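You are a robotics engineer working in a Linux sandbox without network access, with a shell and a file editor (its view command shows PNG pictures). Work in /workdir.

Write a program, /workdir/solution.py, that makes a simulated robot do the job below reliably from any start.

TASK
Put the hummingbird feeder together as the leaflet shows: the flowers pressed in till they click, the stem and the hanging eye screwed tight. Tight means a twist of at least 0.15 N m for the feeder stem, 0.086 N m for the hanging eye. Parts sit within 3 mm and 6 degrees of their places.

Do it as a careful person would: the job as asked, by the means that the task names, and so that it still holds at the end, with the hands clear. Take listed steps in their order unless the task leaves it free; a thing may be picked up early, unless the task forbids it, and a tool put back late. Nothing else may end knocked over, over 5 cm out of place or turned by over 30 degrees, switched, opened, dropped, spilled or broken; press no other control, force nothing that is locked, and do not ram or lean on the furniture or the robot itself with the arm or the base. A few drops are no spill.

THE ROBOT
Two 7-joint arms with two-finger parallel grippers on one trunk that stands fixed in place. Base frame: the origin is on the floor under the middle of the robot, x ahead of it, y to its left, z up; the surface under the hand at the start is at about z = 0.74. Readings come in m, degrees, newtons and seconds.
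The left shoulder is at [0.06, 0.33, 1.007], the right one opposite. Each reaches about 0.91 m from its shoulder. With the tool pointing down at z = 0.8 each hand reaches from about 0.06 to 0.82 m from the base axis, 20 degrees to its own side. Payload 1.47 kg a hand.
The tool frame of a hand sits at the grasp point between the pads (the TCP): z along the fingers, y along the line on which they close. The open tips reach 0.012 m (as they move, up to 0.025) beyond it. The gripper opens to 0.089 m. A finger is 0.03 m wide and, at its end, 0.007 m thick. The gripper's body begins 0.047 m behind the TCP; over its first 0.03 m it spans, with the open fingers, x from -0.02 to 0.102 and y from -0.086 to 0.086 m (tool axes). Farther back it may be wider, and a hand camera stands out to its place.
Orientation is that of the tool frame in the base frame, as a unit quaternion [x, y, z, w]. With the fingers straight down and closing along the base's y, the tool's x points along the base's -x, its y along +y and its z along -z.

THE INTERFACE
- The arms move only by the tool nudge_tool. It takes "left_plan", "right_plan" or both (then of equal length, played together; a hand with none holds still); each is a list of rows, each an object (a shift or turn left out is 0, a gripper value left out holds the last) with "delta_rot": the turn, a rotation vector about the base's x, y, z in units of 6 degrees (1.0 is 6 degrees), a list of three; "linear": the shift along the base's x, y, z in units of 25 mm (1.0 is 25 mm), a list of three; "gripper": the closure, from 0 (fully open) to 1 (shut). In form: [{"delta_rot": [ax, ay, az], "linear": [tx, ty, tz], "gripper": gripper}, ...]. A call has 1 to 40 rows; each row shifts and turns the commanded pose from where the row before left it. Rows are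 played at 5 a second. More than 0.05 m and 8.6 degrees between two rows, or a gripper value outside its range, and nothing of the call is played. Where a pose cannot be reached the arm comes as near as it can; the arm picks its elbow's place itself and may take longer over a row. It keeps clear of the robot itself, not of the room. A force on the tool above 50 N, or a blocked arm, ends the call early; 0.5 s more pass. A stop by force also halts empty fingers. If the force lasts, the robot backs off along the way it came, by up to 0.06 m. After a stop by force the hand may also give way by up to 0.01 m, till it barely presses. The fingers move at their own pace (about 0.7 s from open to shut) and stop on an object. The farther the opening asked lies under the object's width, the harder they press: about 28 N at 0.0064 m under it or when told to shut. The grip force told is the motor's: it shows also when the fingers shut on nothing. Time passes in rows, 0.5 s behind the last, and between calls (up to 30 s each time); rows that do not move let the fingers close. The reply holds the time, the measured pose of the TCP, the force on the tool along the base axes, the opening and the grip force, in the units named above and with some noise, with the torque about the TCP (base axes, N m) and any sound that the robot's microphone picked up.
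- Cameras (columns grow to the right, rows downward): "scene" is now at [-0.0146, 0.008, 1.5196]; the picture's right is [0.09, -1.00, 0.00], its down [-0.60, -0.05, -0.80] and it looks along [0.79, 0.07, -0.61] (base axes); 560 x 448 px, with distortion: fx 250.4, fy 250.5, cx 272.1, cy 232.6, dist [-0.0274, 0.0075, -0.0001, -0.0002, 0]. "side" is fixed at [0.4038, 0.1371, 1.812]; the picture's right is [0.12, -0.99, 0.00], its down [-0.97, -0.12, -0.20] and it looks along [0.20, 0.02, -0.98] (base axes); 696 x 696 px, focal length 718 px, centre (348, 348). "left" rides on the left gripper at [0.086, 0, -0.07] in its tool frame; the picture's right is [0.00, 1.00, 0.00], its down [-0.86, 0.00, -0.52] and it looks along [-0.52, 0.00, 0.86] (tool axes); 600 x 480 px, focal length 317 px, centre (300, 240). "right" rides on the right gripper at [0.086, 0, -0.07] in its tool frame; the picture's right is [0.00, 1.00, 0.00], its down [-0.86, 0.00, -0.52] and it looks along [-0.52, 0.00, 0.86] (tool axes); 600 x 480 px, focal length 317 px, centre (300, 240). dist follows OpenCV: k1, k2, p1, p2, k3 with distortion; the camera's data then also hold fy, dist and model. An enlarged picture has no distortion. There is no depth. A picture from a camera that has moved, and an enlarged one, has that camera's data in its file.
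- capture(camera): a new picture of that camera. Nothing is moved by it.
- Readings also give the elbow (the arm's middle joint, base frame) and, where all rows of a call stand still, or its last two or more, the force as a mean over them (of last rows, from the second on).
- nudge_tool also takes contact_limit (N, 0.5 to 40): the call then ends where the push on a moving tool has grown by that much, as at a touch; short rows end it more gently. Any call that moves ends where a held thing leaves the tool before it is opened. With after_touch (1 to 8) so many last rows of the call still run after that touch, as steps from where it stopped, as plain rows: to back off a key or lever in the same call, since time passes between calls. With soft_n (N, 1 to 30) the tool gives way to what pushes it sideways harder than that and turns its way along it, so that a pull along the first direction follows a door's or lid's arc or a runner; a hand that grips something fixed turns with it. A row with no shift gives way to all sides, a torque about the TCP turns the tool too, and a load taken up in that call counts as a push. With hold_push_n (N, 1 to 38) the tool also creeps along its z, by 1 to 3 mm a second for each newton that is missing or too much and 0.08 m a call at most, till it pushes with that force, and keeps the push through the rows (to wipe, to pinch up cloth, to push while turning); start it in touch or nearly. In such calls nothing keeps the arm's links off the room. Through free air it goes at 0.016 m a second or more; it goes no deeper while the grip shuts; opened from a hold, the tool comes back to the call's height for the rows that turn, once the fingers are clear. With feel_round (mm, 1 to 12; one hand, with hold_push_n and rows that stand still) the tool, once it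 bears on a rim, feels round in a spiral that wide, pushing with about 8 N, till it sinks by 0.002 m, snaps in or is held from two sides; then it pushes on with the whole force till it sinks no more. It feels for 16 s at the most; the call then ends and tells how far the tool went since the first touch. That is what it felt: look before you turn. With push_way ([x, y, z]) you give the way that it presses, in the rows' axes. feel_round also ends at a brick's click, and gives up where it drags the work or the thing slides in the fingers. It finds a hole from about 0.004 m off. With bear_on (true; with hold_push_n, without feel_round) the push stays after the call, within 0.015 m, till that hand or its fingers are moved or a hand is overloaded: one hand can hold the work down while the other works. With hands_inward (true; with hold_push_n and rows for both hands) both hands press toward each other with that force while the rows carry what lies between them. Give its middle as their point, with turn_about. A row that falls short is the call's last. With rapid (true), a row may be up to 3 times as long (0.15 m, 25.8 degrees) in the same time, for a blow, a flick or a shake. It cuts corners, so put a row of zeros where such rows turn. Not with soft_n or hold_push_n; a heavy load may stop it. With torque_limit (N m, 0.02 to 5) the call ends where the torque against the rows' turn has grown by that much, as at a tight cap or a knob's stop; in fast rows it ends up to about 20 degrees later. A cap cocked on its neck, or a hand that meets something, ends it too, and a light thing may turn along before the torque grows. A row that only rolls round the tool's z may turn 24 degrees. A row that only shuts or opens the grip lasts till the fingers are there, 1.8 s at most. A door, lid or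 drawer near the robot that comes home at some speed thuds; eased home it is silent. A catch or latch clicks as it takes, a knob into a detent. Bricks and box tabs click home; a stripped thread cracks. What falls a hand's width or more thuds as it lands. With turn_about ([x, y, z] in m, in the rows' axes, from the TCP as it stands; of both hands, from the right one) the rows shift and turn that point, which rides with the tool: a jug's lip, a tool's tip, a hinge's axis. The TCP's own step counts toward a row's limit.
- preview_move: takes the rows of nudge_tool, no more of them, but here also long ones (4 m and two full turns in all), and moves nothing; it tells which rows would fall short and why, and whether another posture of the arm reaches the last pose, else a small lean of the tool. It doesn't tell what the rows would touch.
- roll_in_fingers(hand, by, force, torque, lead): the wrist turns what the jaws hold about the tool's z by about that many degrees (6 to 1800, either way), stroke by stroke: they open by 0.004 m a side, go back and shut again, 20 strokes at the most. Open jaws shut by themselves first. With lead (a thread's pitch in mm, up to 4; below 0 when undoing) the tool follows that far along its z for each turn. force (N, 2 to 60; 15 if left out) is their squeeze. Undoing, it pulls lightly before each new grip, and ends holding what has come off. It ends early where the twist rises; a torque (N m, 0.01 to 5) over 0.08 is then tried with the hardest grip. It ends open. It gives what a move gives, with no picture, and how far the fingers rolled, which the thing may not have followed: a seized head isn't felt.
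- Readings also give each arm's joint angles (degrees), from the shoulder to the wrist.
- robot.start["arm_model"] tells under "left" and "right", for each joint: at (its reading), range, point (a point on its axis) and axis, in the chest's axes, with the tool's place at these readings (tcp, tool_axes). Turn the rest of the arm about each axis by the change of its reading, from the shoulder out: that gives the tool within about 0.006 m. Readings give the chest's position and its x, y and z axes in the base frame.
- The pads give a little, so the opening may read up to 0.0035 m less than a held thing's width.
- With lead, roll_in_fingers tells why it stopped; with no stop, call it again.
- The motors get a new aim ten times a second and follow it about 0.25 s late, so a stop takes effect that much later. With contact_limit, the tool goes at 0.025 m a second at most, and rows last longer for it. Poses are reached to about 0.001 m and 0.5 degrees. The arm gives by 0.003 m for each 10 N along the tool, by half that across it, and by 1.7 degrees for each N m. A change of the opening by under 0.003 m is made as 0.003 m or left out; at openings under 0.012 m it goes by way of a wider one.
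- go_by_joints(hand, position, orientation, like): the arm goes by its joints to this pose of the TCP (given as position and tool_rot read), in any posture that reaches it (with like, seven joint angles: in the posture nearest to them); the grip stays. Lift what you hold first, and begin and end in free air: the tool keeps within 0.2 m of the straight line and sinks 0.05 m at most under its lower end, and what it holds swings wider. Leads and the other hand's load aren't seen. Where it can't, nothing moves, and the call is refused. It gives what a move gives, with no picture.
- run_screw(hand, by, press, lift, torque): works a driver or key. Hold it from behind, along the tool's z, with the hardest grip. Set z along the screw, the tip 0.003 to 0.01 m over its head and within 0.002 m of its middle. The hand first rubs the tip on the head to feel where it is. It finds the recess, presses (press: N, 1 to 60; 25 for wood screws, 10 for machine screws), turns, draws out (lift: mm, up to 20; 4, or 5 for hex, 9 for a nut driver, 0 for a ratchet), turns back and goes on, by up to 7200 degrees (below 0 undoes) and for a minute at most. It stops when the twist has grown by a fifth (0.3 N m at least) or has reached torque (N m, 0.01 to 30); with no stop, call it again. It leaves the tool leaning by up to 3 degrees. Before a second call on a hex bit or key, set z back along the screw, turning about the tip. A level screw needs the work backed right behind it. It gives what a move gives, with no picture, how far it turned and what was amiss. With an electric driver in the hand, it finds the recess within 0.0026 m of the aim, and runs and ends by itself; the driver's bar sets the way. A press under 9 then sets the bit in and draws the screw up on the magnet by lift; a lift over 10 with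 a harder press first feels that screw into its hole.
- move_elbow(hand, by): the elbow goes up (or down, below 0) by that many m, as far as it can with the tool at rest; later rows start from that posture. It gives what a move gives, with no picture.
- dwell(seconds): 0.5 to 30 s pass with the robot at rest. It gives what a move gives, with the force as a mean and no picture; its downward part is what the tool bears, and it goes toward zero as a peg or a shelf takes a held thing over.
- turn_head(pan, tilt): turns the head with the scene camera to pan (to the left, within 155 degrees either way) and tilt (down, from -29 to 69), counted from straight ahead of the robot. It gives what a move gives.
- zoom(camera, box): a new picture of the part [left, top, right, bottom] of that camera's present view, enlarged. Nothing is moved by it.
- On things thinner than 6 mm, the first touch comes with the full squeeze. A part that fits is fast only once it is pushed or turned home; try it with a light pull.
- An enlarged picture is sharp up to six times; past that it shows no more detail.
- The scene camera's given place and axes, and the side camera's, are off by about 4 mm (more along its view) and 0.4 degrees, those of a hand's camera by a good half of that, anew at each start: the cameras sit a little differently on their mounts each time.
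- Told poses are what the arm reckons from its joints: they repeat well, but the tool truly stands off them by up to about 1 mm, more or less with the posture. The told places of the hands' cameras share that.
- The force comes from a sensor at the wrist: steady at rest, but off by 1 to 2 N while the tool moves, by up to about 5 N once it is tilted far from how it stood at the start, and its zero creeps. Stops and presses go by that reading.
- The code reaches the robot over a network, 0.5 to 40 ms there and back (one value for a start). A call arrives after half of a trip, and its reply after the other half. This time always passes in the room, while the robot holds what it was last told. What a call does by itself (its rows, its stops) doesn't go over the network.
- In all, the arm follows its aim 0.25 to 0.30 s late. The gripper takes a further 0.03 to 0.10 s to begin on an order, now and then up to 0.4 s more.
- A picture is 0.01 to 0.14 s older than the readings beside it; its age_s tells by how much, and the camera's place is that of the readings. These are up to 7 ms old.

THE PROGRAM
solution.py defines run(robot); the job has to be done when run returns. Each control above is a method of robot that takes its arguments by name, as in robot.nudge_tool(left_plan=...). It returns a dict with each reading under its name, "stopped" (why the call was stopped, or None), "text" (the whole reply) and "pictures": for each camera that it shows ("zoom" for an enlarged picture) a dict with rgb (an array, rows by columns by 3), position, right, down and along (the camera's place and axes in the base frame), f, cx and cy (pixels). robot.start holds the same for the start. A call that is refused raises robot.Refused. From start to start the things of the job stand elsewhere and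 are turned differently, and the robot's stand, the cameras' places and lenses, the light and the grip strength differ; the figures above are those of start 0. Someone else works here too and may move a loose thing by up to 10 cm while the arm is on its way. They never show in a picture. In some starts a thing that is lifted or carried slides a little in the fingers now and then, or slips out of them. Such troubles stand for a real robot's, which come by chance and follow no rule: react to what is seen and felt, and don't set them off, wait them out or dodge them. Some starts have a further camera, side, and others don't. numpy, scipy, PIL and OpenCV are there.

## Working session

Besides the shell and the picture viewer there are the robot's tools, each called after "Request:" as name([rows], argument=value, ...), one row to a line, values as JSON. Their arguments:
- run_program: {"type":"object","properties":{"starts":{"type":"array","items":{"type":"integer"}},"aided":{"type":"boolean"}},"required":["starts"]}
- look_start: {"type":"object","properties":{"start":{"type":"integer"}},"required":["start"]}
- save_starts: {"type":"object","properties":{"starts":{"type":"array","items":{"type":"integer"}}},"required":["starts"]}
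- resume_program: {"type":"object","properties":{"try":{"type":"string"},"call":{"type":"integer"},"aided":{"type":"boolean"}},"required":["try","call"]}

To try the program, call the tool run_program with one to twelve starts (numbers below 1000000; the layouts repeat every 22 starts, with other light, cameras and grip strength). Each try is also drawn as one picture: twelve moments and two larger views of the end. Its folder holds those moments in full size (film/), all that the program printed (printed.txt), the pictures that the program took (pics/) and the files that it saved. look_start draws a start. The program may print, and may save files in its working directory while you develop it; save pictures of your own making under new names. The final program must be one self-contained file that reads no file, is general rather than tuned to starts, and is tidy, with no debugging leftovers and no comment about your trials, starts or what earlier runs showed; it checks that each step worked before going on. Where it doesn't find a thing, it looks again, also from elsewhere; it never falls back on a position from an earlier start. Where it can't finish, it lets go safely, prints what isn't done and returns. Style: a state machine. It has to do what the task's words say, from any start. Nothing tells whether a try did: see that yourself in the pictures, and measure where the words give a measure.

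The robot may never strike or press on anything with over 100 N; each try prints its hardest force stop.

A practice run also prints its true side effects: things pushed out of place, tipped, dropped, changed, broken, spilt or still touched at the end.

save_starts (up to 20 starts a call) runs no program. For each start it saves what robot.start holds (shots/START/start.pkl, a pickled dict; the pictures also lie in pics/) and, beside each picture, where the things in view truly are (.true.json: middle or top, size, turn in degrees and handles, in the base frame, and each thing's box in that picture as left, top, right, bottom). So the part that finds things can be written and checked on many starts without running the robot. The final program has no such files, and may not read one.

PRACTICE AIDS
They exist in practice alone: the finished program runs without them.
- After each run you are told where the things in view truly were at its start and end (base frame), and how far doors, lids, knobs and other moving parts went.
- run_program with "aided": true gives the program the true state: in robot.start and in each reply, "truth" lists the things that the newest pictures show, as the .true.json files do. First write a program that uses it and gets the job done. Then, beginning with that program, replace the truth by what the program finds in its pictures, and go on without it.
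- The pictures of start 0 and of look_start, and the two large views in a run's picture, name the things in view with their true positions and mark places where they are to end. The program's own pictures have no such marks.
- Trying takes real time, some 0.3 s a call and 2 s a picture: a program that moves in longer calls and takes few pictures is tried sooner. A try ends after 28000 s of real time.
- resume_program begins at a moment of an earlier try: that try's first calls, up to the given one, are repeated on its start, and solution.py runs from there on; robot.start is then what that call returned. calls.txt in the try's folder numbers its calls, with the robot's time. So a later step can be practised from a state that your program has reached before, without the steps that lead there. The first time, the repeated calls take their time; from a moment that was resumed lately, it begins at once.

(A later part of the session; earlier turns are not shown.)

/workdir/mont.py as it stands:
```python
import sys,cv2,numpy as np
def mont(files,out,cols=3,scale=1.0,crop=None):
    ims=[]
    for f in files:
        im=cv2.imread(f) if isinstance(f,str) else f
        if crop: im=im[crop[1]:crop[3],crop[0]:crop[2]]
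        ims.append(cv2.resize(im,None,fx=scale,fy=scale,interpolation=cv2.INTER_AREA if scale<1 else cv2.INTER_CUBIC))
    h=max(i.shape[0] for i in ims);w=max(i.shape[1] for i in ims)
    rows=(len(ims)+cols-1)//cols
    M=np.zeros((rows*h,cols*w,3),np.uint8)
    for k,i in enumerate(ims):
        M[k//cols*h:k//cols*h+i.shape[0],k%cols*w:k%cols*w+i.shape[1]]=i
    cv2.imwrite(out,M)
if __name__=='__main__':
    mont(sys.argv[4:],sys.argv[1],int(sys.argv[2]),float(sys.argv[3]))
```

```bash
cd /workdir; cat dev/plan.py dev/hooks.py dev/x1.py dev/resume.py dev/build.sh
```

```text
# ---------------------------------------------------------------- Planning a move

PLAY = 14 * MM
LEANS = range(-64, 65, 4)
MOST_LEAN = 76
NEARLY_UPRIGHT = 6


@dataclass(eq=False)
class Move:
    """One part's way from where it is to its seat, or (with no seat) to a better place on the table."""
    kind: Kind
    arm: Arm
    part: Part
    grip: Pose
    goal: Pose
    seat: Part = None

    @property
    def hover(self):
        return hover_over(self.grip, self.part, self.kind)


def hover_over(pose, part, kind):
    """The pose raised till the fingertips are clear of the part."""
    return pose.moved(UP * (part.corners[:, 2].max() - pose.place(hand_points(kind.span))[:, 2].min() + 16 * MM))


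def holding(held, foot, yaw, tilt=0.0):
    """The hand's pose that has the held part's foot at that point and its axis so far from upright."""
    x, y, z = FLIP @ held.axes[:, 2]
    lean = np.degrees(np.arctan2(x, z))
    pose = Pose(foot, yaw, lean - np.sign(lean) * tilt, np.degrees(np.arctan(y / z)) if z > 0.5 else 0.0)
    return pose.moved(-pose.axes @ held.at)


def overhang(kind, tilt):
    """How far the fingertips may reach below the grip of a part that rests with this tilt."""
    if tilt < NEARLY_UPRIGHT:
        return kind.grip - kind.floor
    up = turn_y(tilt)[2]
    return min(kind.grip * up[2] - float(np.min(kind.shape.corners @ up)) - 2 * MM, 20 * MM)


@lru_cache(maxsize=None)
def spot_on_pad(*limits):
    """The best place (off the middle, back from the tip) of the grip on a pad, given pairs of lean and overhang."""
    aside, back = np.mgrid[-12:12.1:0.5, 1.5:15:0.25] * MM
    hold = (15 * MM - np.abs(aside)) * back
    for lean, allowed in limits:
        sin, cos = np.sin(np.radians(lean)), np.cos(np.radians(lean))
        hold *= back * cos + 15 * MM * abs(sin) + aside * sin <= allowed + 1e-6
    best = np.argmax(hold)
    return (aside.flat[best], back.flat[best]) if hold.any() else None


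def ease(arm, pose, raised, kind, relief):
    """The cost of working at a pose: low when it is well within reach, roomy and not twisted; inf when impossible."""
    reach = min(arm.spare_reach(pose), arm.spare_reach(pose.moved(UP * raised)))
    if reach < 0 or abs(pose.lean) > MOST_LEAN:
        return np.inf
    points = pose.place(hand_points(kind.span + PLAY))
    tight = sum(relief.clearance(points, margin * MM) < -0.5 * MM for margin in (3, 6, 9, 15))
    if tight == 4:
        return np.inf
    return abs(pose.lean) + 0.03 * abs(pose.yaw - arm.heading(pose.at)) + 5 * tight ** 2 + 600 * max(0, 0.015 - reach)


def grip_yaws(arm, kind, part, to_seat):
    """The hand's yaws at which it can shut on the part, each with a cost for being askew."""
    heading = arm.heading(part.at)
    if NEARLY_UPRIGHT < part.tilt < 180 - NEARLY_UPRIGHT:
        yaws = [(bearing(part.axes[:, 2]) + turn, 0) for turn in (0, 180)]
    elif kind is EYE and to_seat:
        yaws = [(part.yaw + turn, 0) for turn in (0, 180)]
    elif kind is EYE:
        yaws = [(part.yaw + turn + askew, 2 * abs(askew)) for turn in range(0, 360, 90) for askew in range(-24, 25, 12)]
    else:
        yaws = [(heading + turn, 0) for turn in range(-YAW_RANGE, YAW_RANGE + 1, 15)]
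    return [(heading + wrap(yaw - heading), cost) for yaw, cost in yaws if abs(wrap(yaw - heading)) < YAW_RANGE + 1]


def grips(arms, kind, part, end_tilt, to_seat, relief):
    """The ways (cost, arm, pose) to take the part so that it can be put down with that tilt, the easiest first."""
    found, limits = {}, [round(overhang(kind, tilt), 4) for tilt in (part.tilt, end_tilt)]
    raised = np.ptp(part.corners[:, 2]) - kind.floor + 16 * MM
    for arm in arms:
        for (yaw, askew), lean in product(grip_yaws(arm, kind, part, to_seat), LEANS):
            grip = Pose(part.place(UP * kind.grip), yaw, lean)
            end_lean = round(holding(part.seen_from(grip), grip.at, yaw, end_tilt).lean)
            spot = spot_on_pad((lean, limits[0]), (end_lean, limits[1]))
            if spot and abs(end_lean) <= (kind.lean + 3 if to_seat else MOST_LEAN):
                grip = grip.moved(-grip.axes @ [spot[0], 0, tip_reach(kind.span) - spot[1]])
                cost = ease(arm, grip, raised, kind, relief) + abs(end_lean) / 2 + askew
                if cost < found.get((arm, lean, end_lean), [np.inf])[0]:
                    found[arm, lean, end_lean] = cost, arm, grip
    return sorted(found.values(), key=first)


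def seat_goals(arm, kind, held, seats, relief):
    for seat in seats:
        for turn in [90] if kind.twist else range(-90, 91, 15):
            goal = holding(held, seat.at, arm.heading(seat.at) + turn)
            yield ease(arm, goal, TABLE + kind.entry + 20 * MM - seat.at[2], kind, relief), goal, seat


def table_goals(arm, left, kind, held, tilt, spots, relief):
    """Ways to put the held part down with that tilt so that the left hand takes it well afterwards."""
    lean = abs(holding(held, CORNER, 0, tilt).lean)
    in_reach = (entry for entry in spots if arm.spare_reach(Pose(entry[1] + UP * 0.06, arm.heading(entry[1]), lean)) > 0)
    for awkward, spot in islice(in_reach, 16):
        for turn in range(-YAW_RANGE, YAW_RANGE + 1, 30):
            goal = holding(held, spot, arm.heading(spot) + turn, tilt)
            part = held.carried_by(goal)
            goal = goal.moved(np.r_[(spot - part.middle)[:2], TABLE - part.corners[:, 2].min()])
            cost = ease(arm, goal, 40 * MM, kind, relief) + awkward
            if tilt:
                cost += 60 * part.axes[:, 2] @ toward(left.heading(spot))
            elif kind is EYE and cost < np.inf:
                cost += min(ease(left, Pose(spot + UP * kind.grip, yaw), 40 * MM, kind, relief)
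                            for yaw, _ in grip_yaws(left, kind, held.carried_by(goal), True))
            yield cost, goal, None


def free_spots(kind, part, table, relief):
    """Spots on the table where the left hand could take the part easily, with their costs, the best first."""
    free = (table & (relief.heights < TABLE + MM)).astype(np.uint8)
    room = cv2.distanceTransform(free, cv2.DIST_L2, 5)[::10, ::10].ravel() * CELL
    room -= np.linalg.norm(kind.shape.corners[:, :2], axis=1).max()
    spots = GRID[::10, ::10].reshape(-1, 3)
    far = np.linalg.norm((spots - SHOULDER["left"])[:, :2], axis=1)
    costs = 100 * np.linalg.norm(spots - part.at, axis=1) - 600 * np.minimum(room, 0.05)
    good = grown(table, -45 * MM)[cells(spots)] & (room > 12 * MM) & (far < (0.685 if part.tilt < NEARLY_UPRIGHT else 0.62))
    return sorted(zip(costs[good], spots[good]), key=first)


def plan_move(arms, kind, part, relief, seats=(), table=None):
    """Plans the part's move to one of the seats or, given the table, to a better place on it. None if there is no way."""
    def moves(tilt):
        for effort, arm, grip in grips(arms, kind, part, tilt, bool(seats), relief):
            held = part.seen_from(grip)
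            goals = (seat_goals(arm, kind, held, seats, relief) if seats
                     else table_goals(arm, arms[0], kind, held, tilt, spots, relief))
            cost, goal, seat = min(goals, key=first, default=(np.inf, None, None))
            if cost < np.inf:
                yield effort + cost, Move(kind, arm, part, grip, goal, seat)

    spots = None if seats else free_spots(kind, part, table, relief)
    tilts = [0] if seats else (49, 70, 90) if kind is FLOWER else (0, 90)
    for tilt in (tilt for tilt in tilts if tilt < part.tilt + 25):
        for _, move in sorted(islice(moves(tilt), 10), key=first):
            if move.arm.can_follow([move.hover, move.grip, move.hover, move.goal.moved(UP * 20 * MM), move.goal]):
                return move
    return None


def viewpoints(arms, spot, distance, relief, asides=(0.0,)):
    """An arm, and poses side by side from which its camera sees the spot from that distance."""
    found = []
    for arm in arms:
        for turn in range(-90, 91, 30):
            for lean in range(0, 61, 10):
                pose = Pose(spot, arm.heading(spot) + turn, lean)
                poses = [pose.moved(-pose.axes @ (CAMERA + distance * SIGHT + [0, aside, 0])) for aside in asides]
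                if all(arm.spare_reach(one) > 5 * MM and
                       relief.clearance(one.place(hand_points(FULL_GAP)), 15 * MM) > 11 * MM for one in poses):
                    hidden = sum(relief.clearance(np.linspace(spot, one.place(CAMERA), 30)[2:], 3 * MM) < 0 for one in poses)
                    found.append((lean + abs(turn) / 10 + 30 * hidden + 20 * apart(spot, SHOULDER[arm.side]), arm, poses))
    if not found:
        raise Setback("no hand can look at that place")
    return min(found, key=first)[1:]


def better_place(at, table, relief, avoid=None):
    """Where the feeder could be slid to: in easy reach of the left hand and clear of other things, above all of avoid."""
    low, tall = (cv2.distanceTransform(free.astype(np.uint8), cv2.DIST_L2, 5) * CELL
                 for free in (table & (relief.heights < TABLE + MM), relief.heights < TABLE + COVER.seat - 5 * MM))
    room = np.minimum(low - 0.085, tall - 0.11)

    def cost(spot):
        way = room[cells(np.linspace(at, spot, 20))]
        if way.min() < min(way[0] - 2 * MM, 6 * MM):
            return np.inf
        crowding = 0 if avoid is None else max(0, 0.19 - apart(spot, avoid))
        return (apart(spot, at) + 10 * max(0, apart(spot, SHOULDER["left"]) - 0.61) + 5 * crowding
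                - 3 * min(way[-1], 0.04))

    return min([at, *(at + shift for k in range(2, 17) for shift in circle(0.01 * k, 36))], key=cost)


import pickle, sys, time, traceback
np.set_printoptions(precision=4,suppress=True,linewidth=250)
NAME={k.shape:k.name for k in STEPS}
class Logged:
    me=None
    def __init__(s, robot):
        s._r = robot; s.start = dict(robot.start); s.Refused = robot.Refused; s.log = []; s.n = 0; s.truth=[]; s.t=0; s.tag=None; Logged.me=s
    def __getattr__(s, name):
        def f(**k):
            fr = sys._getframe(1); st = []
            while fr and len(st) < 8: st.append(fr.f_code.co_name); fr = fr.f_back
            r = getattr(s._r, name)(**k); s.n += 1; s.t=r.get('t',s.t)
            if r.get('truth'): s.truth=r['truth']
            e = {a: b for a, b in r.items() if a != 'pictures'}
            e.update(call=name, args=k, stack=st, n=s.n, tag=s.tag)
            s.log.append(e)
            return r
        return f
    def save(s): pickle.dump(s.log, open('log.pkl', 'wb'))
def fmt(x):
    if isinstance(x,(float,np.floating)): return f'{x:.3f}' if abs(x)<2 else f'{x:.1f}'
    if isinstance(x,np.ndarray): return '['+' '.join(f'{v:.4f}' if .4<np.abs(x).max()<1.1 and x.size==3 and .7<x[2]<1.1 else f'{v:.2f}' if np.abs(x).max()>.1 else f'{v:.3f}' for v in x.ravel())+']'
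    if isinstance(x,Pose): return f'<{fmt(x.at)} y{x.yaw:.0f} l{x.lean:.0f}>'
    if isinstance(x,(list,tuple)): return '('+' '.join(fmt(v) for v in x)+')'
    return str(x)
def note(*a):
    L=Logged.me
    if len(a)==1 and a[0].isupper(): L.tag=a[0]; print(f'{a[0]} n={L.n} t={L.t:.0f}')
    else: print('    ',*[fmt(x) for x in a])
def versus(part,name):
    ts=[t for t in Logged.me.truth if t['name'].endswith(name.split()[-1])]
    if not ts: return ''
    c=part.corners; mid=(c.min(0)+c.max(0))/2
    t=min(ts,key=lambda t:apart(t['centre'],mid)); ref=part.at if part.tilt<4 else mid
    return f"vs[{(ref[0]-t['centre'][0])*1e3:.1f} {(ref[1]-t['centre'][1])*1e3:.1f} {(c[:,2].min()-t['foot_top_z'][0])*1e3:.1f} tilt {part.tilt:.0f}/{t['tilt']}]"
def experiment(r): Job(r).run()
def run(robot):
    r=Logged(robot)
    try: experiment(r)
    except SystemExit: pass
    except Exception: print(traceback.format_exc())
    finally: r.save()
    print(' '*2500)
FITS=[]
_align=align; _look=Arm.look
def describe(p):
    for n,s in [(k.name,k.shape) for k in STEPS]+[('BOWL',BOWL),('CONE',CONE),('POST',POST),('HOLE',HOLE),('ROD',ROD)]:
        if p.shape is s: return (n,p.at,p.axes)
    return ((p.shape.tint,p.shape.bodies),p.at,p.axes)
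def align(pictures,part,slack,others=(),search=8*MM):
    out=_align(pictures,part,slack,others,search)
    if Logged.me.tag!='STUDY':
        fr=sys._getframe(1)
        while fr.f_code.co_name in('<genexpr>','align_best'): fr=fr.f_back
        FITS.append(dict(n=[p.n for p in pictures],eye=[p.eye for p in pictures],part=describe(part),out=describe(out[0]),q=out[1],slack=slack,search=search,others=[describe(o) for o in others],tag=Logged.me.tag,by=fr.f_code.co_name))
    return out
def look(s,*a):
    p=_look(s,*a); p.n=Logged.me.n; return p
Arm.look=look
_save=Logged.save
Logged.save=lambda s:(_save(s),pickle.dump(FITS,open('fits.pkl','wb')))

SNAPS={}
_survey=Job.survey
def survey(j):
    L=Logged.me; f=j.feeder
    SNAPS[L.n]=dict(feeder=f and (f.frame.at,f.frame.axes,[describe(p) for p in f.fitted],f.measured),head=j.head.offset.copy(),cams=[a.camera_offset for a in j.arms])
    return _survey(j)
Job.survey=survey
_save2=Logged.save
def save(s):
    _save2(s); st={k:v for k,v in s.start.items() if k not in('pictures','truth','text')}
    st['pictures']={c:dict(p,rgb=p['rgb'].shape) for c,p in s.start['pictures'].items()}
    pickle.dump((st,SNAPS),open('snaps.pkl','wb'))
Logged.save=save
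def restored(r,blob):
    import base64
    st,sn=pickle.loads(base64.b64decode(blob)); now={k:v for k,v in r.start.items() if k!='pictures'}
    for p in st['pictures'].values(): p['rgb']=np.zeros(p['rgb'],np.uint8)
    r.start=st; j=Job(r); j.arms[0].readings.update({k:v for k,v in r.log[0].items() if k.startswith(('left_','right_'))})
    j.head.offset=sn['head']
    for a,c in zip(j.arms,sn['cams']): a.camera_offset=c
    if sn['feeder']:
        at,axes,fitted,measured=sn['feeder']; j.feeder=Feeder(at); j.feeder.frame.axes=axes; j.feeder.measured=measured
        j.feeder.fitted=[Part(next(k.shape for k in STEPS if k.name==n),a,x) for n,a,x in fitted]
    j.ground=np.full(GRID.shape[:2],TABLE+.11,np.float32)
    return j
def insert(j):
    move,arm,kind=j.move,j.move.arm,j.move.kind
    for squeeze in (None,0):
        if squeeze is not None: arm.open(0)
        print('gap',arm.gap,arm.reading('grip_force'))
        for dx,dy in ((0,0),(.8,0),(-.8,0),(0,.8),(0,-.8),(1.6,0),(-1.6,0),(0,1.6),(0,-1.6)):
            aside=turn_z(move.goal.yaw)@[dx*MM,dy*MM,0]
            above = holding(j.held, np.r_[move.seat.at[:2], TABLE + kind.entry + 4 * MM] + aside, move.goal.yaw)
            arm.follow([replace(above, at=np.r_[above.at[:2], arm.at[2]]), above], 0.01); arm.settle(above.at)
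            rest = above.at[2] - 4 * MM - kind.entry + kind.rest; out=[]
            for limit in (3,6):
                arm.shift(UP * (rest - 6 * MM - arm.at[2]), 2.5 * MM, contact_limit=limit)
                out+=[(arm.at[2]-rest)/MM,arm.reading('contact_force')@turn_z(move.goal.yaw)]
                if arm.at[2]<rest+.003: break
            real=(arm.at-above.at+aside)@turn_z(move.goal.yaw)/MM
            arm.shift(UP * (above.at[2] - arm.at[2]), 5 * MM)
            note('peck',dx,dy,real[:2],*out)
        j.aims=0; j.aim()
    raise SystemExit
Job.insert=insert
# resume.py RUN fitted_count [extra.py]: builds solution.py that goes on from the first survey with that many parts fitted; prints the call
import sys,pickle,base64,os
st,S=pickle.load(open(f'/workdir/runs/{sys.argv[1]}/snaps.pkl','rb')); k=int(sys.argv[2])
n=k if k>12 else min(n for n,s in S.items() if s['feeder'] and s['feeder'][3] and len(s['feeder'][2])==k)
x=f"BLOB={base64.b64encode(pickle.dumps((st,S[n])))!r}\ndef experiment(r): restored(r,BLOB).run()\n"
for f in sys.argv[3:]: x+=open(f).read()
open('/workdir/dev/_extra.py','w').write(x); os.system('/workdir/dev/build.sh dev _extra.py'); print('log call',n)
#!/bin/bash
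# build.sh dev [extra.py] | final
cd /workdir/dev
if [ "$1" = final ]; then cat base0.py shapes.py vision.py world.py motion.py plan.py job.py | grep -v '#D$' > ../solution.py
else cat base0.py shapes.py vision.py world.py motion.py plan.py job.py hooks.py $2 > ../solution.py; fi
python -c "compile(open('/workdir/solution.py').read(),'s','exec')" && wc -l ../solution.py
```

Request:
resume_program(try="020_start0", call=353, aided=true)

```text
start 0: the program ran to its end; ended at 1395 s after 720 calls; force stops 0; side effects: hf seal is still touched; picture: runs/021_start0/film.png
truly, at the start (base frame, m): feeder basin middle [0.663, 0.133, 0.778], turned -88.0 degrees; feeder cover middle [0.654, 0.436, 0.755], turned -80.0 degrees; ant moat middle [0.813, -0.096, 0.753], turned -86.0 degrees; moat seal middle [0.705, -0.142, 0.744], turned -108.0 degrees; feeder flower middle [0.565, -0.013, 0.757], turned -83.0 degrees; feeder flower middle [0.573, -0.077, 0.757], turned -83.0 degrees; feeder flower middle [0.58, -0.14, 0.757], turned -83.0 degrees; feeder flower middle [0.629, -0.006, 0.757], turned -83.0 degrees; feeder flower middle [0.636, -0.069, 0.757], turned -83.0 degrees; feeder flower middle [0.644, -0.133, 0.757], turned -83.0 degrees; feeder stem middle [0.804, 0.016, 0.791], turned -55.0 degrees; hanging eye middle [0.814, -0.166, 0.764], turned -123.0 degrees; flower block middle [0.605, -0.073, 0.749], turned -83.0 degrees
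truly, at the end (base frame, m): feeder basin middle [0.647, 0.137, 0.778], turned -140.0 degrees; feeder cover middle [0.648, 0.137, 0.789], turned -161.0 degrees; ant moat middle [0.647, 0.137, 0.876], turned -91.0 degrees; moat seal middle [0.637, 0.14, 0.92], turned -106.0 degrees; feeder flower middle [0.69, 0.1, 0.785], turned -102.0 degrees; feeder flower middle [0.658, 0.192, 0.785], turned -112.0 degrees; feeder flower middle [0.637, 0.082, 0.785], turned -174.0 degrees; feeder flower middle [0.605, 0.174, 0.785], turned 10.0 degrees; feeder flower middle [0.595, 0.119, 0.785], turned -34.0 degrees; feeder flower middle [0.701, 0.155, 0.785], turned -50.0 degrees; feeder stem middle [0.647, 0.137, 0.855], turned -16.0 degrees; hanging eye middle [0.814, -0.166, 0.764], turned -123.0 degrees; flower block middle [0.605, -0.073, 0.749], turned -83.0 degrees; feeder leaflet middle [0.964, 0.236, 0.873], turned -90.0 degrees
```

```bash
cd /workdir; cat runs/021_start0/printed.txt | cut -c1-220 | grep -v '^ *$' | head -120
```

```text
SURVEY n=2 t=490
     stock 2 0.871 ([0.5558 0.1068 0.7840] [0.5675 0.1802 0.7980] [0.6041 0.0466 0.7980])
CHOOSE n=5 t=494
     move seal right <[0.7045 -0.1449 0.7687] y1 l8> <[0.5432 0.0536 0.7687] y38 l8> False
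APPROACH n=6 t=494
     look [-3.07 2.25 -0.00] 0.853 vs[-1.3 -0.6 -0.0 tilt 0/0]
GRIP n=9 t=500
     gap 0.015 [0.100] [0.20 0.60 0.60]
     gripped [2.34 0.40 28.88] 0.026 vs[-46.4 -23.3 -0.0 tilt 0/0]
Setback in GRIP: the seal is not between the fingers
RECOVER n=19 t=510
SURVEY n=22 t=512
     stock 2 0.903 ([0.5542 0.1068 0.7860] [0.5674 0.1801 0.7980] [0.6040 0.0466 0.7980])
LOCATE n=25 t=516
     feeder [0.6619 0.1323 0.7400] 16.9 vs[0.9 0.3 -0.0 tilt 0/0]
     head offset [-0.002 -0.003 0.000]
SURVEY n=28 t=522
     stock 2 0.893 ([0.5568 0.1060 0.7820] [0.5665 0.1788 0.7980] [0.6031 0.0459 0.7980])
CHOOSE n=31 t=526
     move seal right <[0.7543 -0.1228 0.7687] y17 l8> <[0.5432 0.0536 0.7687] y38 l8> False
APPROACH n=32 t=526
     look [-3.34 2.52 -0.00] 0.822 vs[-0.8 0.4 -0.0 tilt 0/0]
GRIP n=35 t=532
     gap 0.018 [9.30] [-0.30 0.00 2.40]
     gripped [-2.07 0.36 28.89] 0.784 vs[-0.9 -0.5 -0.0 tilt 0/0]
     bias [0.59 -0.01 -0.62]
SET_DOWN n=46 t=544
     held [-0.010 -0.023 -0.001] 0.845
     held is vs[-0.5 -0.6 -0.1 tilt 0/1]
     set down [0.41 0.29 0.40]
SURVEY n=53 t=554
     stock 2 0.769 ([0.5568 0.1059 0.7820] [0.5665 0.1789 0.7980] [0.6032 0.0459 0.7980])
CHOOSE n=56 t=558
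     move seal left <[0.5459 0.0539 0.7670] y-135 l0> <[0.6619 0.1323 0.9130] y-18 l0> True
APPROACH n=57 t=558
     look [0.86 0.69 0.00] 0.843 vs[-0.2 -1.4 -0.0 tilt 0/0]
GRIP n=60 t=566
     gap 0.018 [12.80] [0.00 0.30 -0.60]
     gripped [-0.70 -0.65 26.90] 0.833 vs[0.4 -1.1 -0.0 tilt 0/0]
     bias [-1.82 0.07 1.95]
AIM n=74 t=579
     held [-0.98 0.50 0.00] 0.843
     held is vs[-0.3 -0.3 0.1 tilt 0/1]
     target [-0.31 -0.11 0.00] 0.946
INSERT n=76 t=585
gap 0.018 12.8
     peck 0 0 [0.73 0.32] 18.7 [-0.44 -0.25 0.00] 18.1 [-0.35 0.10 -0.50]
     peck 0.800 0 [1.36 -0.00] 17.2 [-0.95 0.32 0.10] 16.8 [-0.16 0.16 -0.20]
     peck -0.800 0 [-0.29 0.19] 12.4 [0.03 0.22 0.20] 12.3 [-0.66 0.10 0.40]
     peck 0 0.800 [0.25 0.48] 16.4 [-0.92 0.23 0.30] 16.3 [-1.01 0.19 0.00]
     peck 0 -0.800 [0.15 -0.50] 15.9 [-0.69 0.19 -0.20] 15.8 [-0.44 0.07 -0.30]
     peck 1.600 0 [1.80 -0.70] 16.8 [-0.69 0.19 0.20] 16.5 [-0.13 0.06 -0.30]
     peck -1.600 0 [-0.95 -0.03] 15.1 [-0.06 0.19 0.10] 12.6 [-0.03 0.10 0.20]
     peck 0 1.600 [0.82 0.98] 16.6 [-0.38 -0.12 0.10] 16.6 [-0.63 -0.31 0.10]
     peck 0 -1.600 [0.21 -0.69] 16.8 [-0.06 0.19 0.10] 16.3 [-0.38 -0.12 0.10]
     held [-1.90 0.17 0.01] 0.535
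     slid [0.27 -1.21 -9.96] [0.9396 0.1859 0.7213] 0.529
     held is vs[4.0 -0.6 5.3 tilt 74/26]
     target [-2.15 0.28 0.00] 0.982
gap 0.0196 28.0
     peck 0 0 [-0.11 0.51] 14.7 [0.06 -0.19 0.10] 8.4 [0.51 0.06 1.20]
     peck 0.800 0 [1.70 0.16] 8.8 [-0.13 -0.25 0.60] 8.4 [-0.3162 0.0014 0.9000]
     peck -0.800 0 [-0.74 0.20] 9.3 [-0.03 -0.22 0.60] 8.9 [-0.32 -0.31 0.50]
     peck 0 0.800 [0.18 0.61] 8.5 [0.1900 0.0624 1.0000] 8.4 [-0.03 0.10 1.40]
     peck 0 -0.800 [0.46 -1.20] 13.2 [0.2538 0.1886 0.8000] 12.5 [0.03 0.54 0.60]
     peck 1.600 0 [2.33 0.15] 8.3 [-0.1588 -0.1574 0.8000] 8.3 [-0.3488 -0.2199 1.0000]
     peck -1.600 0 [-0.90 0.04] 8.8 [-0.0624 0.1900 0.9000] 8.7 [0.22 0.28 1.40]
     peck 0 1.600 [0.34 1.08] 8.6 [0.47 -0.16 0.70] 8.5 [0.25 -0.13 1.20]
     peck 0 -1.600 [0.33 -1.45] 13.3 [-0.10 -0.03 0.50] 13.0 [-0.00 -0.32 1.10]
     held [1.74 0.54 5.94] 0.300
     slid [4.99 0.08 4.76] [-0.27 0.00 -0.44] 0.553
     held is vs[-2.5 1.4 2.9 tilt 32/18]
     target [0.000 0.000 0.000] 0.000
Setback in INSERT: the place for the seal is not where it was
RECOVER n=203 t=734
SET_DOWN n=203 t=734
     set down [-0.48 -2.71 11.58]
SURVEY n=208 t=746
     stock 2 0.790 ([0.5483 0.1096 0.7800] [0.5570 0.1810 0.7980] [0.5926 0.0491 0.7980])
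LOCATE n=211 t=751
     feeder [0.6523 0.1350 0.7400] 16.9 vs[0.3 -0.0 -0.0 tilt 0/0]
     head offset [-0.003 -0.002 0.000]
SURVEY n=214 t=757
     stock 2 0.792 ([0.5474 0.1095 0.7800] [0.5557 0.1811 0.7980] [0.5918 0.0491 0.7980])
CHOOSE n=217 t=762
     move seal left <[0.5500 0.0556 0.7670] y-134 l0> <[0.6523 0.1350 0.9130] y-18 l0> True
APPROACH n=218 t=762
     look [0.33 1.76 0.00] 0.833 vs[0.4 -0.7 -0.0 tilt 0/0]
GRIP n=221 t=769
     gap 0.017 [7.80] [0.00 -0.20 -0.20]
     gripped [0.58 -0.61 26.90] 0.395 vs[0.6 -1.6 -0.0 tilt 0/0]
     bias [-4.79 0.20 5.15]
AIM n=231 t=779
     held [-1.21 0.57 -0.00] 0.354
     slid [-2.54 0.73 1.57] [-0.057 -0.008 0.002] 0.455
     held is vs[-1.4 0.1 -1.9 tilt 3/0]
     target [-0.27 0.03 0.00] 0.982
INSERT n=233 t=784
gap 0.0172 7.3
     peck 0 0 [-0.06 0.58] 18.1 [-0.73 -0.03 0.40] 17.9 [-0.51 -0.38 0.10]
     peck 0.800 0 [0.85 0.03] 18.1 [-0.38 -0.13 0.70] 18.1 [-0.51 -0.06 0.70]
     peck -0.800 0 [-0.92 -0.65] 16.5 [-0.73 0.29 -0.10] 16.6 [-0.44 0.06 0.20]
     peck 0 0.800 [-0.82 0.33] 16.9 [-0.63 -0.31 0.10] 17.0 [-0.63 -0.31 0.30]
     peck 0 -0.800 [-0.10 -0.91] 17.4 [-0.66 0.10 0.30] 17.3 [-0.82 -0.38 0.10]
     peck 1.600 0 [1.61 -0.35] 17.9 [-0.47 0.16 0.50] 17.5 [-0.095 -0.031 0.100]
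     peck -1.600 0 [-1.58 -0.24] -0.513 [-0.41 -0.35 0.50]
     peck 0 1.600 [0.35 1.24] 17.3 [-0.44 -0.25 0.40] 17.2 [-0.41 -0.35 0.10]
     peck 0 -1.600 [-0.35 -1.42] 16.8 [-0.41 -0.03 0.20] 16.7 [-0.57 0.13 0.20]
     held [0.002 -0.011 -0.000] 0.333
     slid [8.44 -0.13 -8.33] [-0.9431 0.0262 0.9863] 0.622
     held is vs[3.7 -1.3 -2.1 tilt 86/10]
     target [0.92 -0.30 0.00] 0.875
gap 0.0184 28.4
Setback in INSERT: the left hand fell short of its aim
RECOVER n=289 t=848
SET_DOWN n=289 t=848
     set down [-4.09 -4.43 7.05]
SURVEY n=294 t=860
     stock 2 0.792 ([0.5478 0.1100 0.7800] [0.5567 0.1810 0.7980] [0.5934 0.0485 0.7980])
LOCATE n=297 t=865
```

```bash
cd /workdir; cat dev/fv.py dev/dv.py dev/mt.py dev/util.py dev/lg.py; ls runs/021_start0 runs/021_start0/pics | head -40; head -5 runs/021_start0/calls.txt; sed -n 350,360p runs/021_start0/calls.txt
```

```text
from dv import *
# fv.py run maxq [cols scale] or run n1,n2
X=Fits('runs/'+sys.argv[1]); a=sys.argv[2]
F=[f for f in X.F if (f['q']<float(a) if '.' in a else str(f['n'][0]) in a.split(','))][:12]
sheet([X.show(f) for f in F],'v/m.png',int(sys.argv[3]) if len(sys.argv)>3 else 3,float(sys.argv[4]) if len(sys.argv)>4 else .8)
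import sys; sys.path.insert(0,'/workdir/dev')
from mt import *
for m in ('base0','shapes','vision','world','motion','plan'): exec(compile(open(f'/workdir/dev/{m}.py').read(),f'dev/{m}.py','exec'))
np.set_printoptions(precision=2,suppress=True,linewidth=200)
def tool(e,p):
    A=np.c_[p['right'],p['down'],p['along']]
    s,c=np.sin(np.radians(CAMT)),np.cos(np.radians(CAMT))
    T=A@np.array([[0,1,0],[-c,0,-s],[-s,0,c]])
    return np.array(e['rd'][e['camera']+'_position']),T
CAMT=31.15
def draw(P,parts,others=(),im=None,k=1,gamma=1):
    if im is None:
        im=cv2.resize(P.rgb[...,::-1],None,fx=k,fy=k,interpolation=cv2.INTER_CUBIC); im=(255*(im/255.)**gamma).astype(np.uint8)
    for part in parts:
        X,n,o=P.edges(part,[q for q in list(parts)+list(others) if q is not part])
        for u,oo in zip((P.project(X)+.5)*k-.5,o): cv2.circle(im,tuple(np.round(u*8).astype(int)),6,(255,255,0) if oo else (255,0,255),-1,cv2.LINE_AA,3)
    return im
def rect(P,origin,a,b,ar,br,res=12,grid=5,gamma=.6):
    "plane origin + s*a (right) + t*b (up), ranges in mm"
    s=np.arange(ar[0],ar[1],1/res);t=np.arange(br[1],br[0],-1/res)
    X=origin+s[None,:,None]*MM*np.array(a)+t[:,None,None]*MM*np.array(b)
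    im=cv2.remap(P.rgb[...,::-1].copy(),P.project(X).astype(np.float32),None,cv2.INTER_CUBIC); im=(255*(im/255.)**gamma).astype(np.uint8); o=im.copy()
    for g in range(-300,300,grid):
        x=int(round((g-ar[0])*res));y=int(round((br[1]-g)*res))
        cv2.line(o,(x,0),(x,9999),(255,255,255),1);cv2.line(o,(0,y),(9999,y),(255,255,255),1)
        cv2.putText(im,str(g),(x-8,28),0,.35,(255,0,0),1);cv2.putText(im,str(g),(0,y+4),0,.35,(255,0,0),1)
    return cv2.addWeighted(im,.75,o,.25,0)
from scipy.spatial import cKDTree
def residuals(P,part,others,span=0):
    X,n,o=P.edges(part,others); u=P.project(X); step=max(span*P.scale(part.at)/24,.5,P.focal/2000)
    S=P.evidence(part.shape.tint,u,n,o,step); pull=S**2*np.exp(-.5*(TAPS/3)**2)+1e-12
    f=pull@TAPS/pull.sum(1)
    for _ in range(2):
        pull=S**2*np.exp(-.5*((TAPS-f[:,None])/2)**2)+1e-12; f=pull@TAPS/pull.sum(1)
    w=pull.max(1)/(pull.max(1)+.01)/(1+(f/2.5)**2)**2
    return X,n,f,w,step
def tune(build,x,cases,rounds=6,sig=1.,span=0):
    "cases: dict(P,part,slack,others,arg)"
    x=np.array(x,float); x0=x.copy(); sig=np.broadcast_to(sig,x.shape)
    for it in range(rounds):
        H=np.diag(1/sig**2)*10; g=-H@(x-x0); qs=[]; cache={}
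        for c in cases:
            key=c.get('arg')
            if key not in cache: cache[key]=(build(x,key),[build(x+1e-4*e,key) for e in np.eye(len(x))])
            sh,ds=cache[key]; P=c['P']
            part,q=align([P],replace(c['part'],shape=sh),c['slack'],c.get('others',()),c.get('search',.006)); c['fit']=part; c['q']=q; qs.append(q)
            X,n,f,w,step=residuals(P,part,c.get('others',()),span if it<rounds-2 else 0)
            if len(X)<8: continue
            idx=cKDTree(sh.points).query((X-part.at)@part.axes)[1]; u=P.project(X)
            A=np.array([np.sum((P.project(X+(d.points[idx]-sh.points[idx])@part.axes.T*1e3)-u)*n,1)*10/step if len(d.points)==len(sh.points) else 0*f for d in ds]).T
            mv=[MM*a+0*X for a in np.eye(3)]+[np.radians(1)*np.cross(a,X-X.mean(0)) for a in np.eye(3)]
            B=np.array([np.sum((P.project(X+m/10)-u)*n,1)*10/step for m in mv]).T
            w=w*min(1,60/len(w))/2; sl=np.maximum(c['slack'],1e-4)
            K=np.linalg.inv((B.T*w)@B+np.diag(1/sl**2)); AB=(A.T*w)@B
            H+=(A.T*w)@A-AB@K@AB.T; g+=(A.T*w)@f-AB@K@((B.T*w)@f)
        x=x+np.linalg.solve(H,g); print(it,'q %.2f'%np.mean(qs),x)
    print('sd',np.sqrt(np.diag(np.linalg.inv(H))))
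    return x
class RArm(Arm):
    def __init__(s,e): s.side=e['camera']; s.readings=e['rd']
def cal(I,side):
    "camera offset from the first finger picture of that side"
    e=next(e for e in I if e['camera']==side); a=RArm(e); P=Picture(load(e['file'])); f=a.fingers; ray=unit(f.middle-P.eye)
    seen,q=align_best([P],[f.moved(ray*MM*k) for k in (0,-4,4)],(4,4,4,0,0,0))
    return (f.at-seen.at)@f.axes,q
def pic(I,k,off=None):
    e=I[k]; a=RArm(e)
    if off is None: off=cal(I,e['camera'])[0]
    return Picture(load(e['file']),a.pose.axes@off),a
def true_of(e,name):
    return [t for t in e['truth'] if t['name'].endswith(name)]
def undescribe(d):
    S={k.name:k.shape for k in STEPS}; S.update(BOWL=BOWL,CONE=CONE,POST=POST,HOLE=HOLE,ROD=ROD)
    return Part(S[d[0]] if isinstance(d[0],str) else Shape(d[0][0],*d[0][1]),d[1],d[2])
class Fits:
    def __init__(s,d):
        s.d=d; s.I={e['n']:e for e in index(d)}; best={}
        for f in pickle.load(open(d+'/fits.pkl','rb')):
            f['name']=f['part'][0] if isinstance(f['part'][0],str) else 'fingers' if len(f['part'][0][1])==4 else 'seal*'
            k=(f['n'][0],f['name'],f['by'],tuple(f['slack']))
            if k not in best or f['q']>best[k]['q']: best[k]=f
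        s.F=list(best.values())
    def case(s,f):
        P=Picture(load(s.I[f['n'][0]]['file'])); P.eye=f['eye'][0]
        return dict(P=P,part=undescribe(f['part']),out=undescribe(f['out']),slack=f['slack'],others=[undescribe(o) for o in f['others']],search=f['search'],e=s.I[f['n'][0]],f=f)
    def show(s,f):
        c=s.case(f); return draw(c['P'],[c['out']],c['others'],gamma=.7),f"{s.d[-9:]} n{f['n'][0]} {f['by']} {f['name']} {f['q']:.2f}"
import sys; sys.path.insert(0,'/workdir/dev')
from util import *
def sheet(items,out,cols=4,scale=.7):
    ims=[]
    for im,label in items:
        im=cv2.resize(im,None,fx=scale,fy=scale,interpolation=cv2.INTER_AREA).copy()
        cv2.putText(im,label,(4,14),0,.45,(255,255,255),3);cv2.putText(im,label,(4,14),0,.45,(0,0,0),1); ims.append(im)
    h=max(i.shape[0] for i in ims);w=max(i.shape[1] for i in ims);rows=(len(ims)+cols-1)//cols
    S=np.zeros((rows*h,cols*w,3),np.uint8)
    for k,i in enumerate(ims): S[k//cols*h:k//cols*h+i.shape[0],k%cols*w:k%cols*w+i.shape[1]]=i
    cv2.imwrite(out,S)
if __name__=='__main__':
    I=index(sys.argv[1]); a,b=int(sys.argv[2]),int(sys.argv[3])
    sheet([(cv2.imread(e['file']),f"{k} {e['tag']} {e['camera']}") for k,e in list(enumerate(I))[a:b]],'v/m.png',int(sys.argv[4]) if len(sys.argv)>4 else 4,float(sys.argv[5]) if len(sys.argv)>5 else .7)
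import json,cv2,numpy as np,sys
sys.path.insert(0,'/workdir')
from mont import mont
def load(f):
    f=f.replace('.png','').replace('.json','')
    p=json.load(open(f+'.json'))
    for k in('position','right','down','along'): p[k]=np.array(p[k])
    p['rgb']=cv2.imread(f+'.png')[...,::-1].copy()
    return p
def proj(p,X):
    d=np.array(X)-np.array(p['position'])
    z=d@np.array(p['along'])
    return np.stack([p['cx']+p['f']*(d@np.array(p['right']))/z, p['cy']+p['f']*(d@np.array(p['down']))/z],-1)
def sideview(p,xy,half,z0,z1,res=6,grid=5):
    c=np.array([*xy,0.]);d=c-p['position'];d[2]=0;d/=np.linalg.norm(d);e=np.array([d[1],-d[0],0])
    a=np.arange(-half,half,1/res);z=np.arange(z1,z0,-1/res)
    X=c+a[None,:,None]*e/1000+(0.74+z[:,None,None]/1000)*np.array([0,0,1])
    uv=proj(p,X).astype(np.float32)
    im=cv2.remap(p['rgb'][...,::-1].copy(),uv[...,0],uv[...,1],cv2.INTER_CUBIC)
    o=im.copy()
    for g in range(-200,200,grid):
        x=int((g+half)*res);y=int((z1-g)*res)
        cv2.line(o,(x,0),(x,9999),(255,255,255),1);cv2.line(o,(0,y),(9999,y),(255,255,255),1)
    im=cv2.addWeighted(im,.75,o,.25,0)
    for g in range(-200,200,10):
        x=int((g+half)*res);y=int((z1-g)*res)
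        cv2.putText(im,str(g),(x-8,12),0,.4,(255,0,0),1);cv2.putText(im,str(g),(0,y+4),0,.4,(255,0,0),1)
    return im
def topview(p,xy,z,half,res=6,grid=5):
    a=np.arange(-half,half,1/res)/1000
    X=np.stack(np.broadcast_arrays(xy[0]-a[:,None],xy[1]-a[None,:],z),-1)
    uv=proj(p,X).astype(np.float32)
    im=cv2.remap(p['rgb'][...,::-1].copy(),uv[...,0],uv[...,1],cv2.INTER_CUBIC)
    if grid:
        o=im.copy()
        for g in range(-200,200,grid):
            x=int((g+half)*res)
            cv2.line(o,(x,0),(x,9999),(255,255,255),1);cv2.line(o,(0,x),(9999,x),(255,255,255),1)
        im=cv2.addWeighted(im,.8,o,.2,0)
    return im
import glob,pickle,os
def index(d):
    L=pickle.load(open(d+'/log.pkl','rb'))
    fs=sorted((f for f in glob.glob(d+'/pics/*.png') if not os.path.basename(f).startswith('000')),key=lambda f:int(os.path.basename(f).split('_')[0]))
    out=[];rd={};i=0
    for e in L:
        rd.update({k:v for k,v in e.items() if k.startswith(('left_','right_'))})
        if e['call'] in('capture','zoom'):
            if i<len(fs): out.append(dict(file=fs[i],tag=e['tag'],n=e['n'],camera=e['args']['camera'],truth=e.get('truth',[]),rd=dict(rd),args=e['args']))
            i+=1
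    return out
from scipy.spatial.transform import Rotation as Rot
def calibrated(p,x):
    p=dict(p); A=np.c_[p['right'],p['down'],p['along']]
    p['position']=p['position']+A@x[:3]*1e-3
    A=A@Rot.from_rotvec(x[3:6],degrees=True).as_matrix()
    p['right'],p['down'],p['along']=A.T; return p
def onplane(p,uv,z):
    uv=np.array(uv,float); d=p['along']+(uv[...,:1]-p['cx'])/p['f']*p['right']+(uv[...,1:]-p['cy'])/p['f']*p['down']
    return p['position']+d*((z-p['position'][2])/d[...,2:])
import pickle,sys,numpy as np
L=pickle.load(open(sys.argv[1]+'/log.pkl','rb')); a,b=int(sys.argv[2]),int(sys.argv[3]); names=sys.argv[4:]
for e in L:
    if a<=e['n']<=b:
        k=e['args']; h='right' if 'right_plan' in k else 'left'; pl=k.get(h+'_plan')
        s=''
        if pl:
            d=np.sum([r.get('linear',[0,0,0]) for r in pl],0)*25; w=np.sum([r.get('delta_rot',[0,0,0]) for r in pl],0)*6
            s=f"{h[0]} n{len(pl)} d{np.round(d,1).tolist()} w{round(w[2])} "+(f"g{pl[0]['gripper']:.2f}" if 'gripper' in pl[0] else '')+str({x:y for x,y in k.items() if 'plan' not in x} or '')
            s+=f" t{e['t']} p{e[h+'_position']} F{e[h+'_contact_force']} Tz{e[h+'_torque'][2]} gap{e[h+'_finger_gap']} {e.get('heard','')} {(e['stopped'] or '')[:60]}"
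        else: s=e['call']+' '+str(e['tag'])
        tr=[(t['centre'],t['yaw'],t['tilt']) for t in e.get('truth',[]) for n in names if t['name'].endswith(n)]
        print(e['n'],e['stack'][min(3,len(e['stack'])-1)] if pl else e['stack'][1],s,tr or '')
runs/021_start0:
calls.txt
film
film.png
fits.pkl
log.pkl
pics
printed.txt
snaps.pkl
solution.py

runs/021_start0/pics:
1010_zoom.json
1010_zoom.png
1013_zoom.json
1013_zoom.png
1068_zoom.json
1068_zoom.png
1137_zoom.json
1137_zoom.png
397_zoom.json
397_zoom.png
399_scene.json
399_scene.png
401_zoom.json
401_zoom.png
402_zoom.json
402_zoom.png
406_zoom.json
406_zoom.png
416_zoom.json
416_zoom.png
422_zoom.json
422_zoom.png
423_zoom.json
423_zoom.png
426_zoom.json
426_zoom.png
428_zoom.json
428_zoom.png
1 1.2 s turn_head
2 1.2 s capture
3 7.6 s nudge_tool
4 13.3 s nudge_tool
5 13.4 s zoom
350 487.1 s nudge_tool
351 488.2 s nudge_tool
352 488.2 s zoom
353 488.6 s zoom
354 489.6 s turn_head
355 489.6 s capture
356 494.2 s nudge_tool
357 494.2 s zoom
358 494.2 s zoom
359 495.4 s preview_move
360 496.5 s nudge_tool
```

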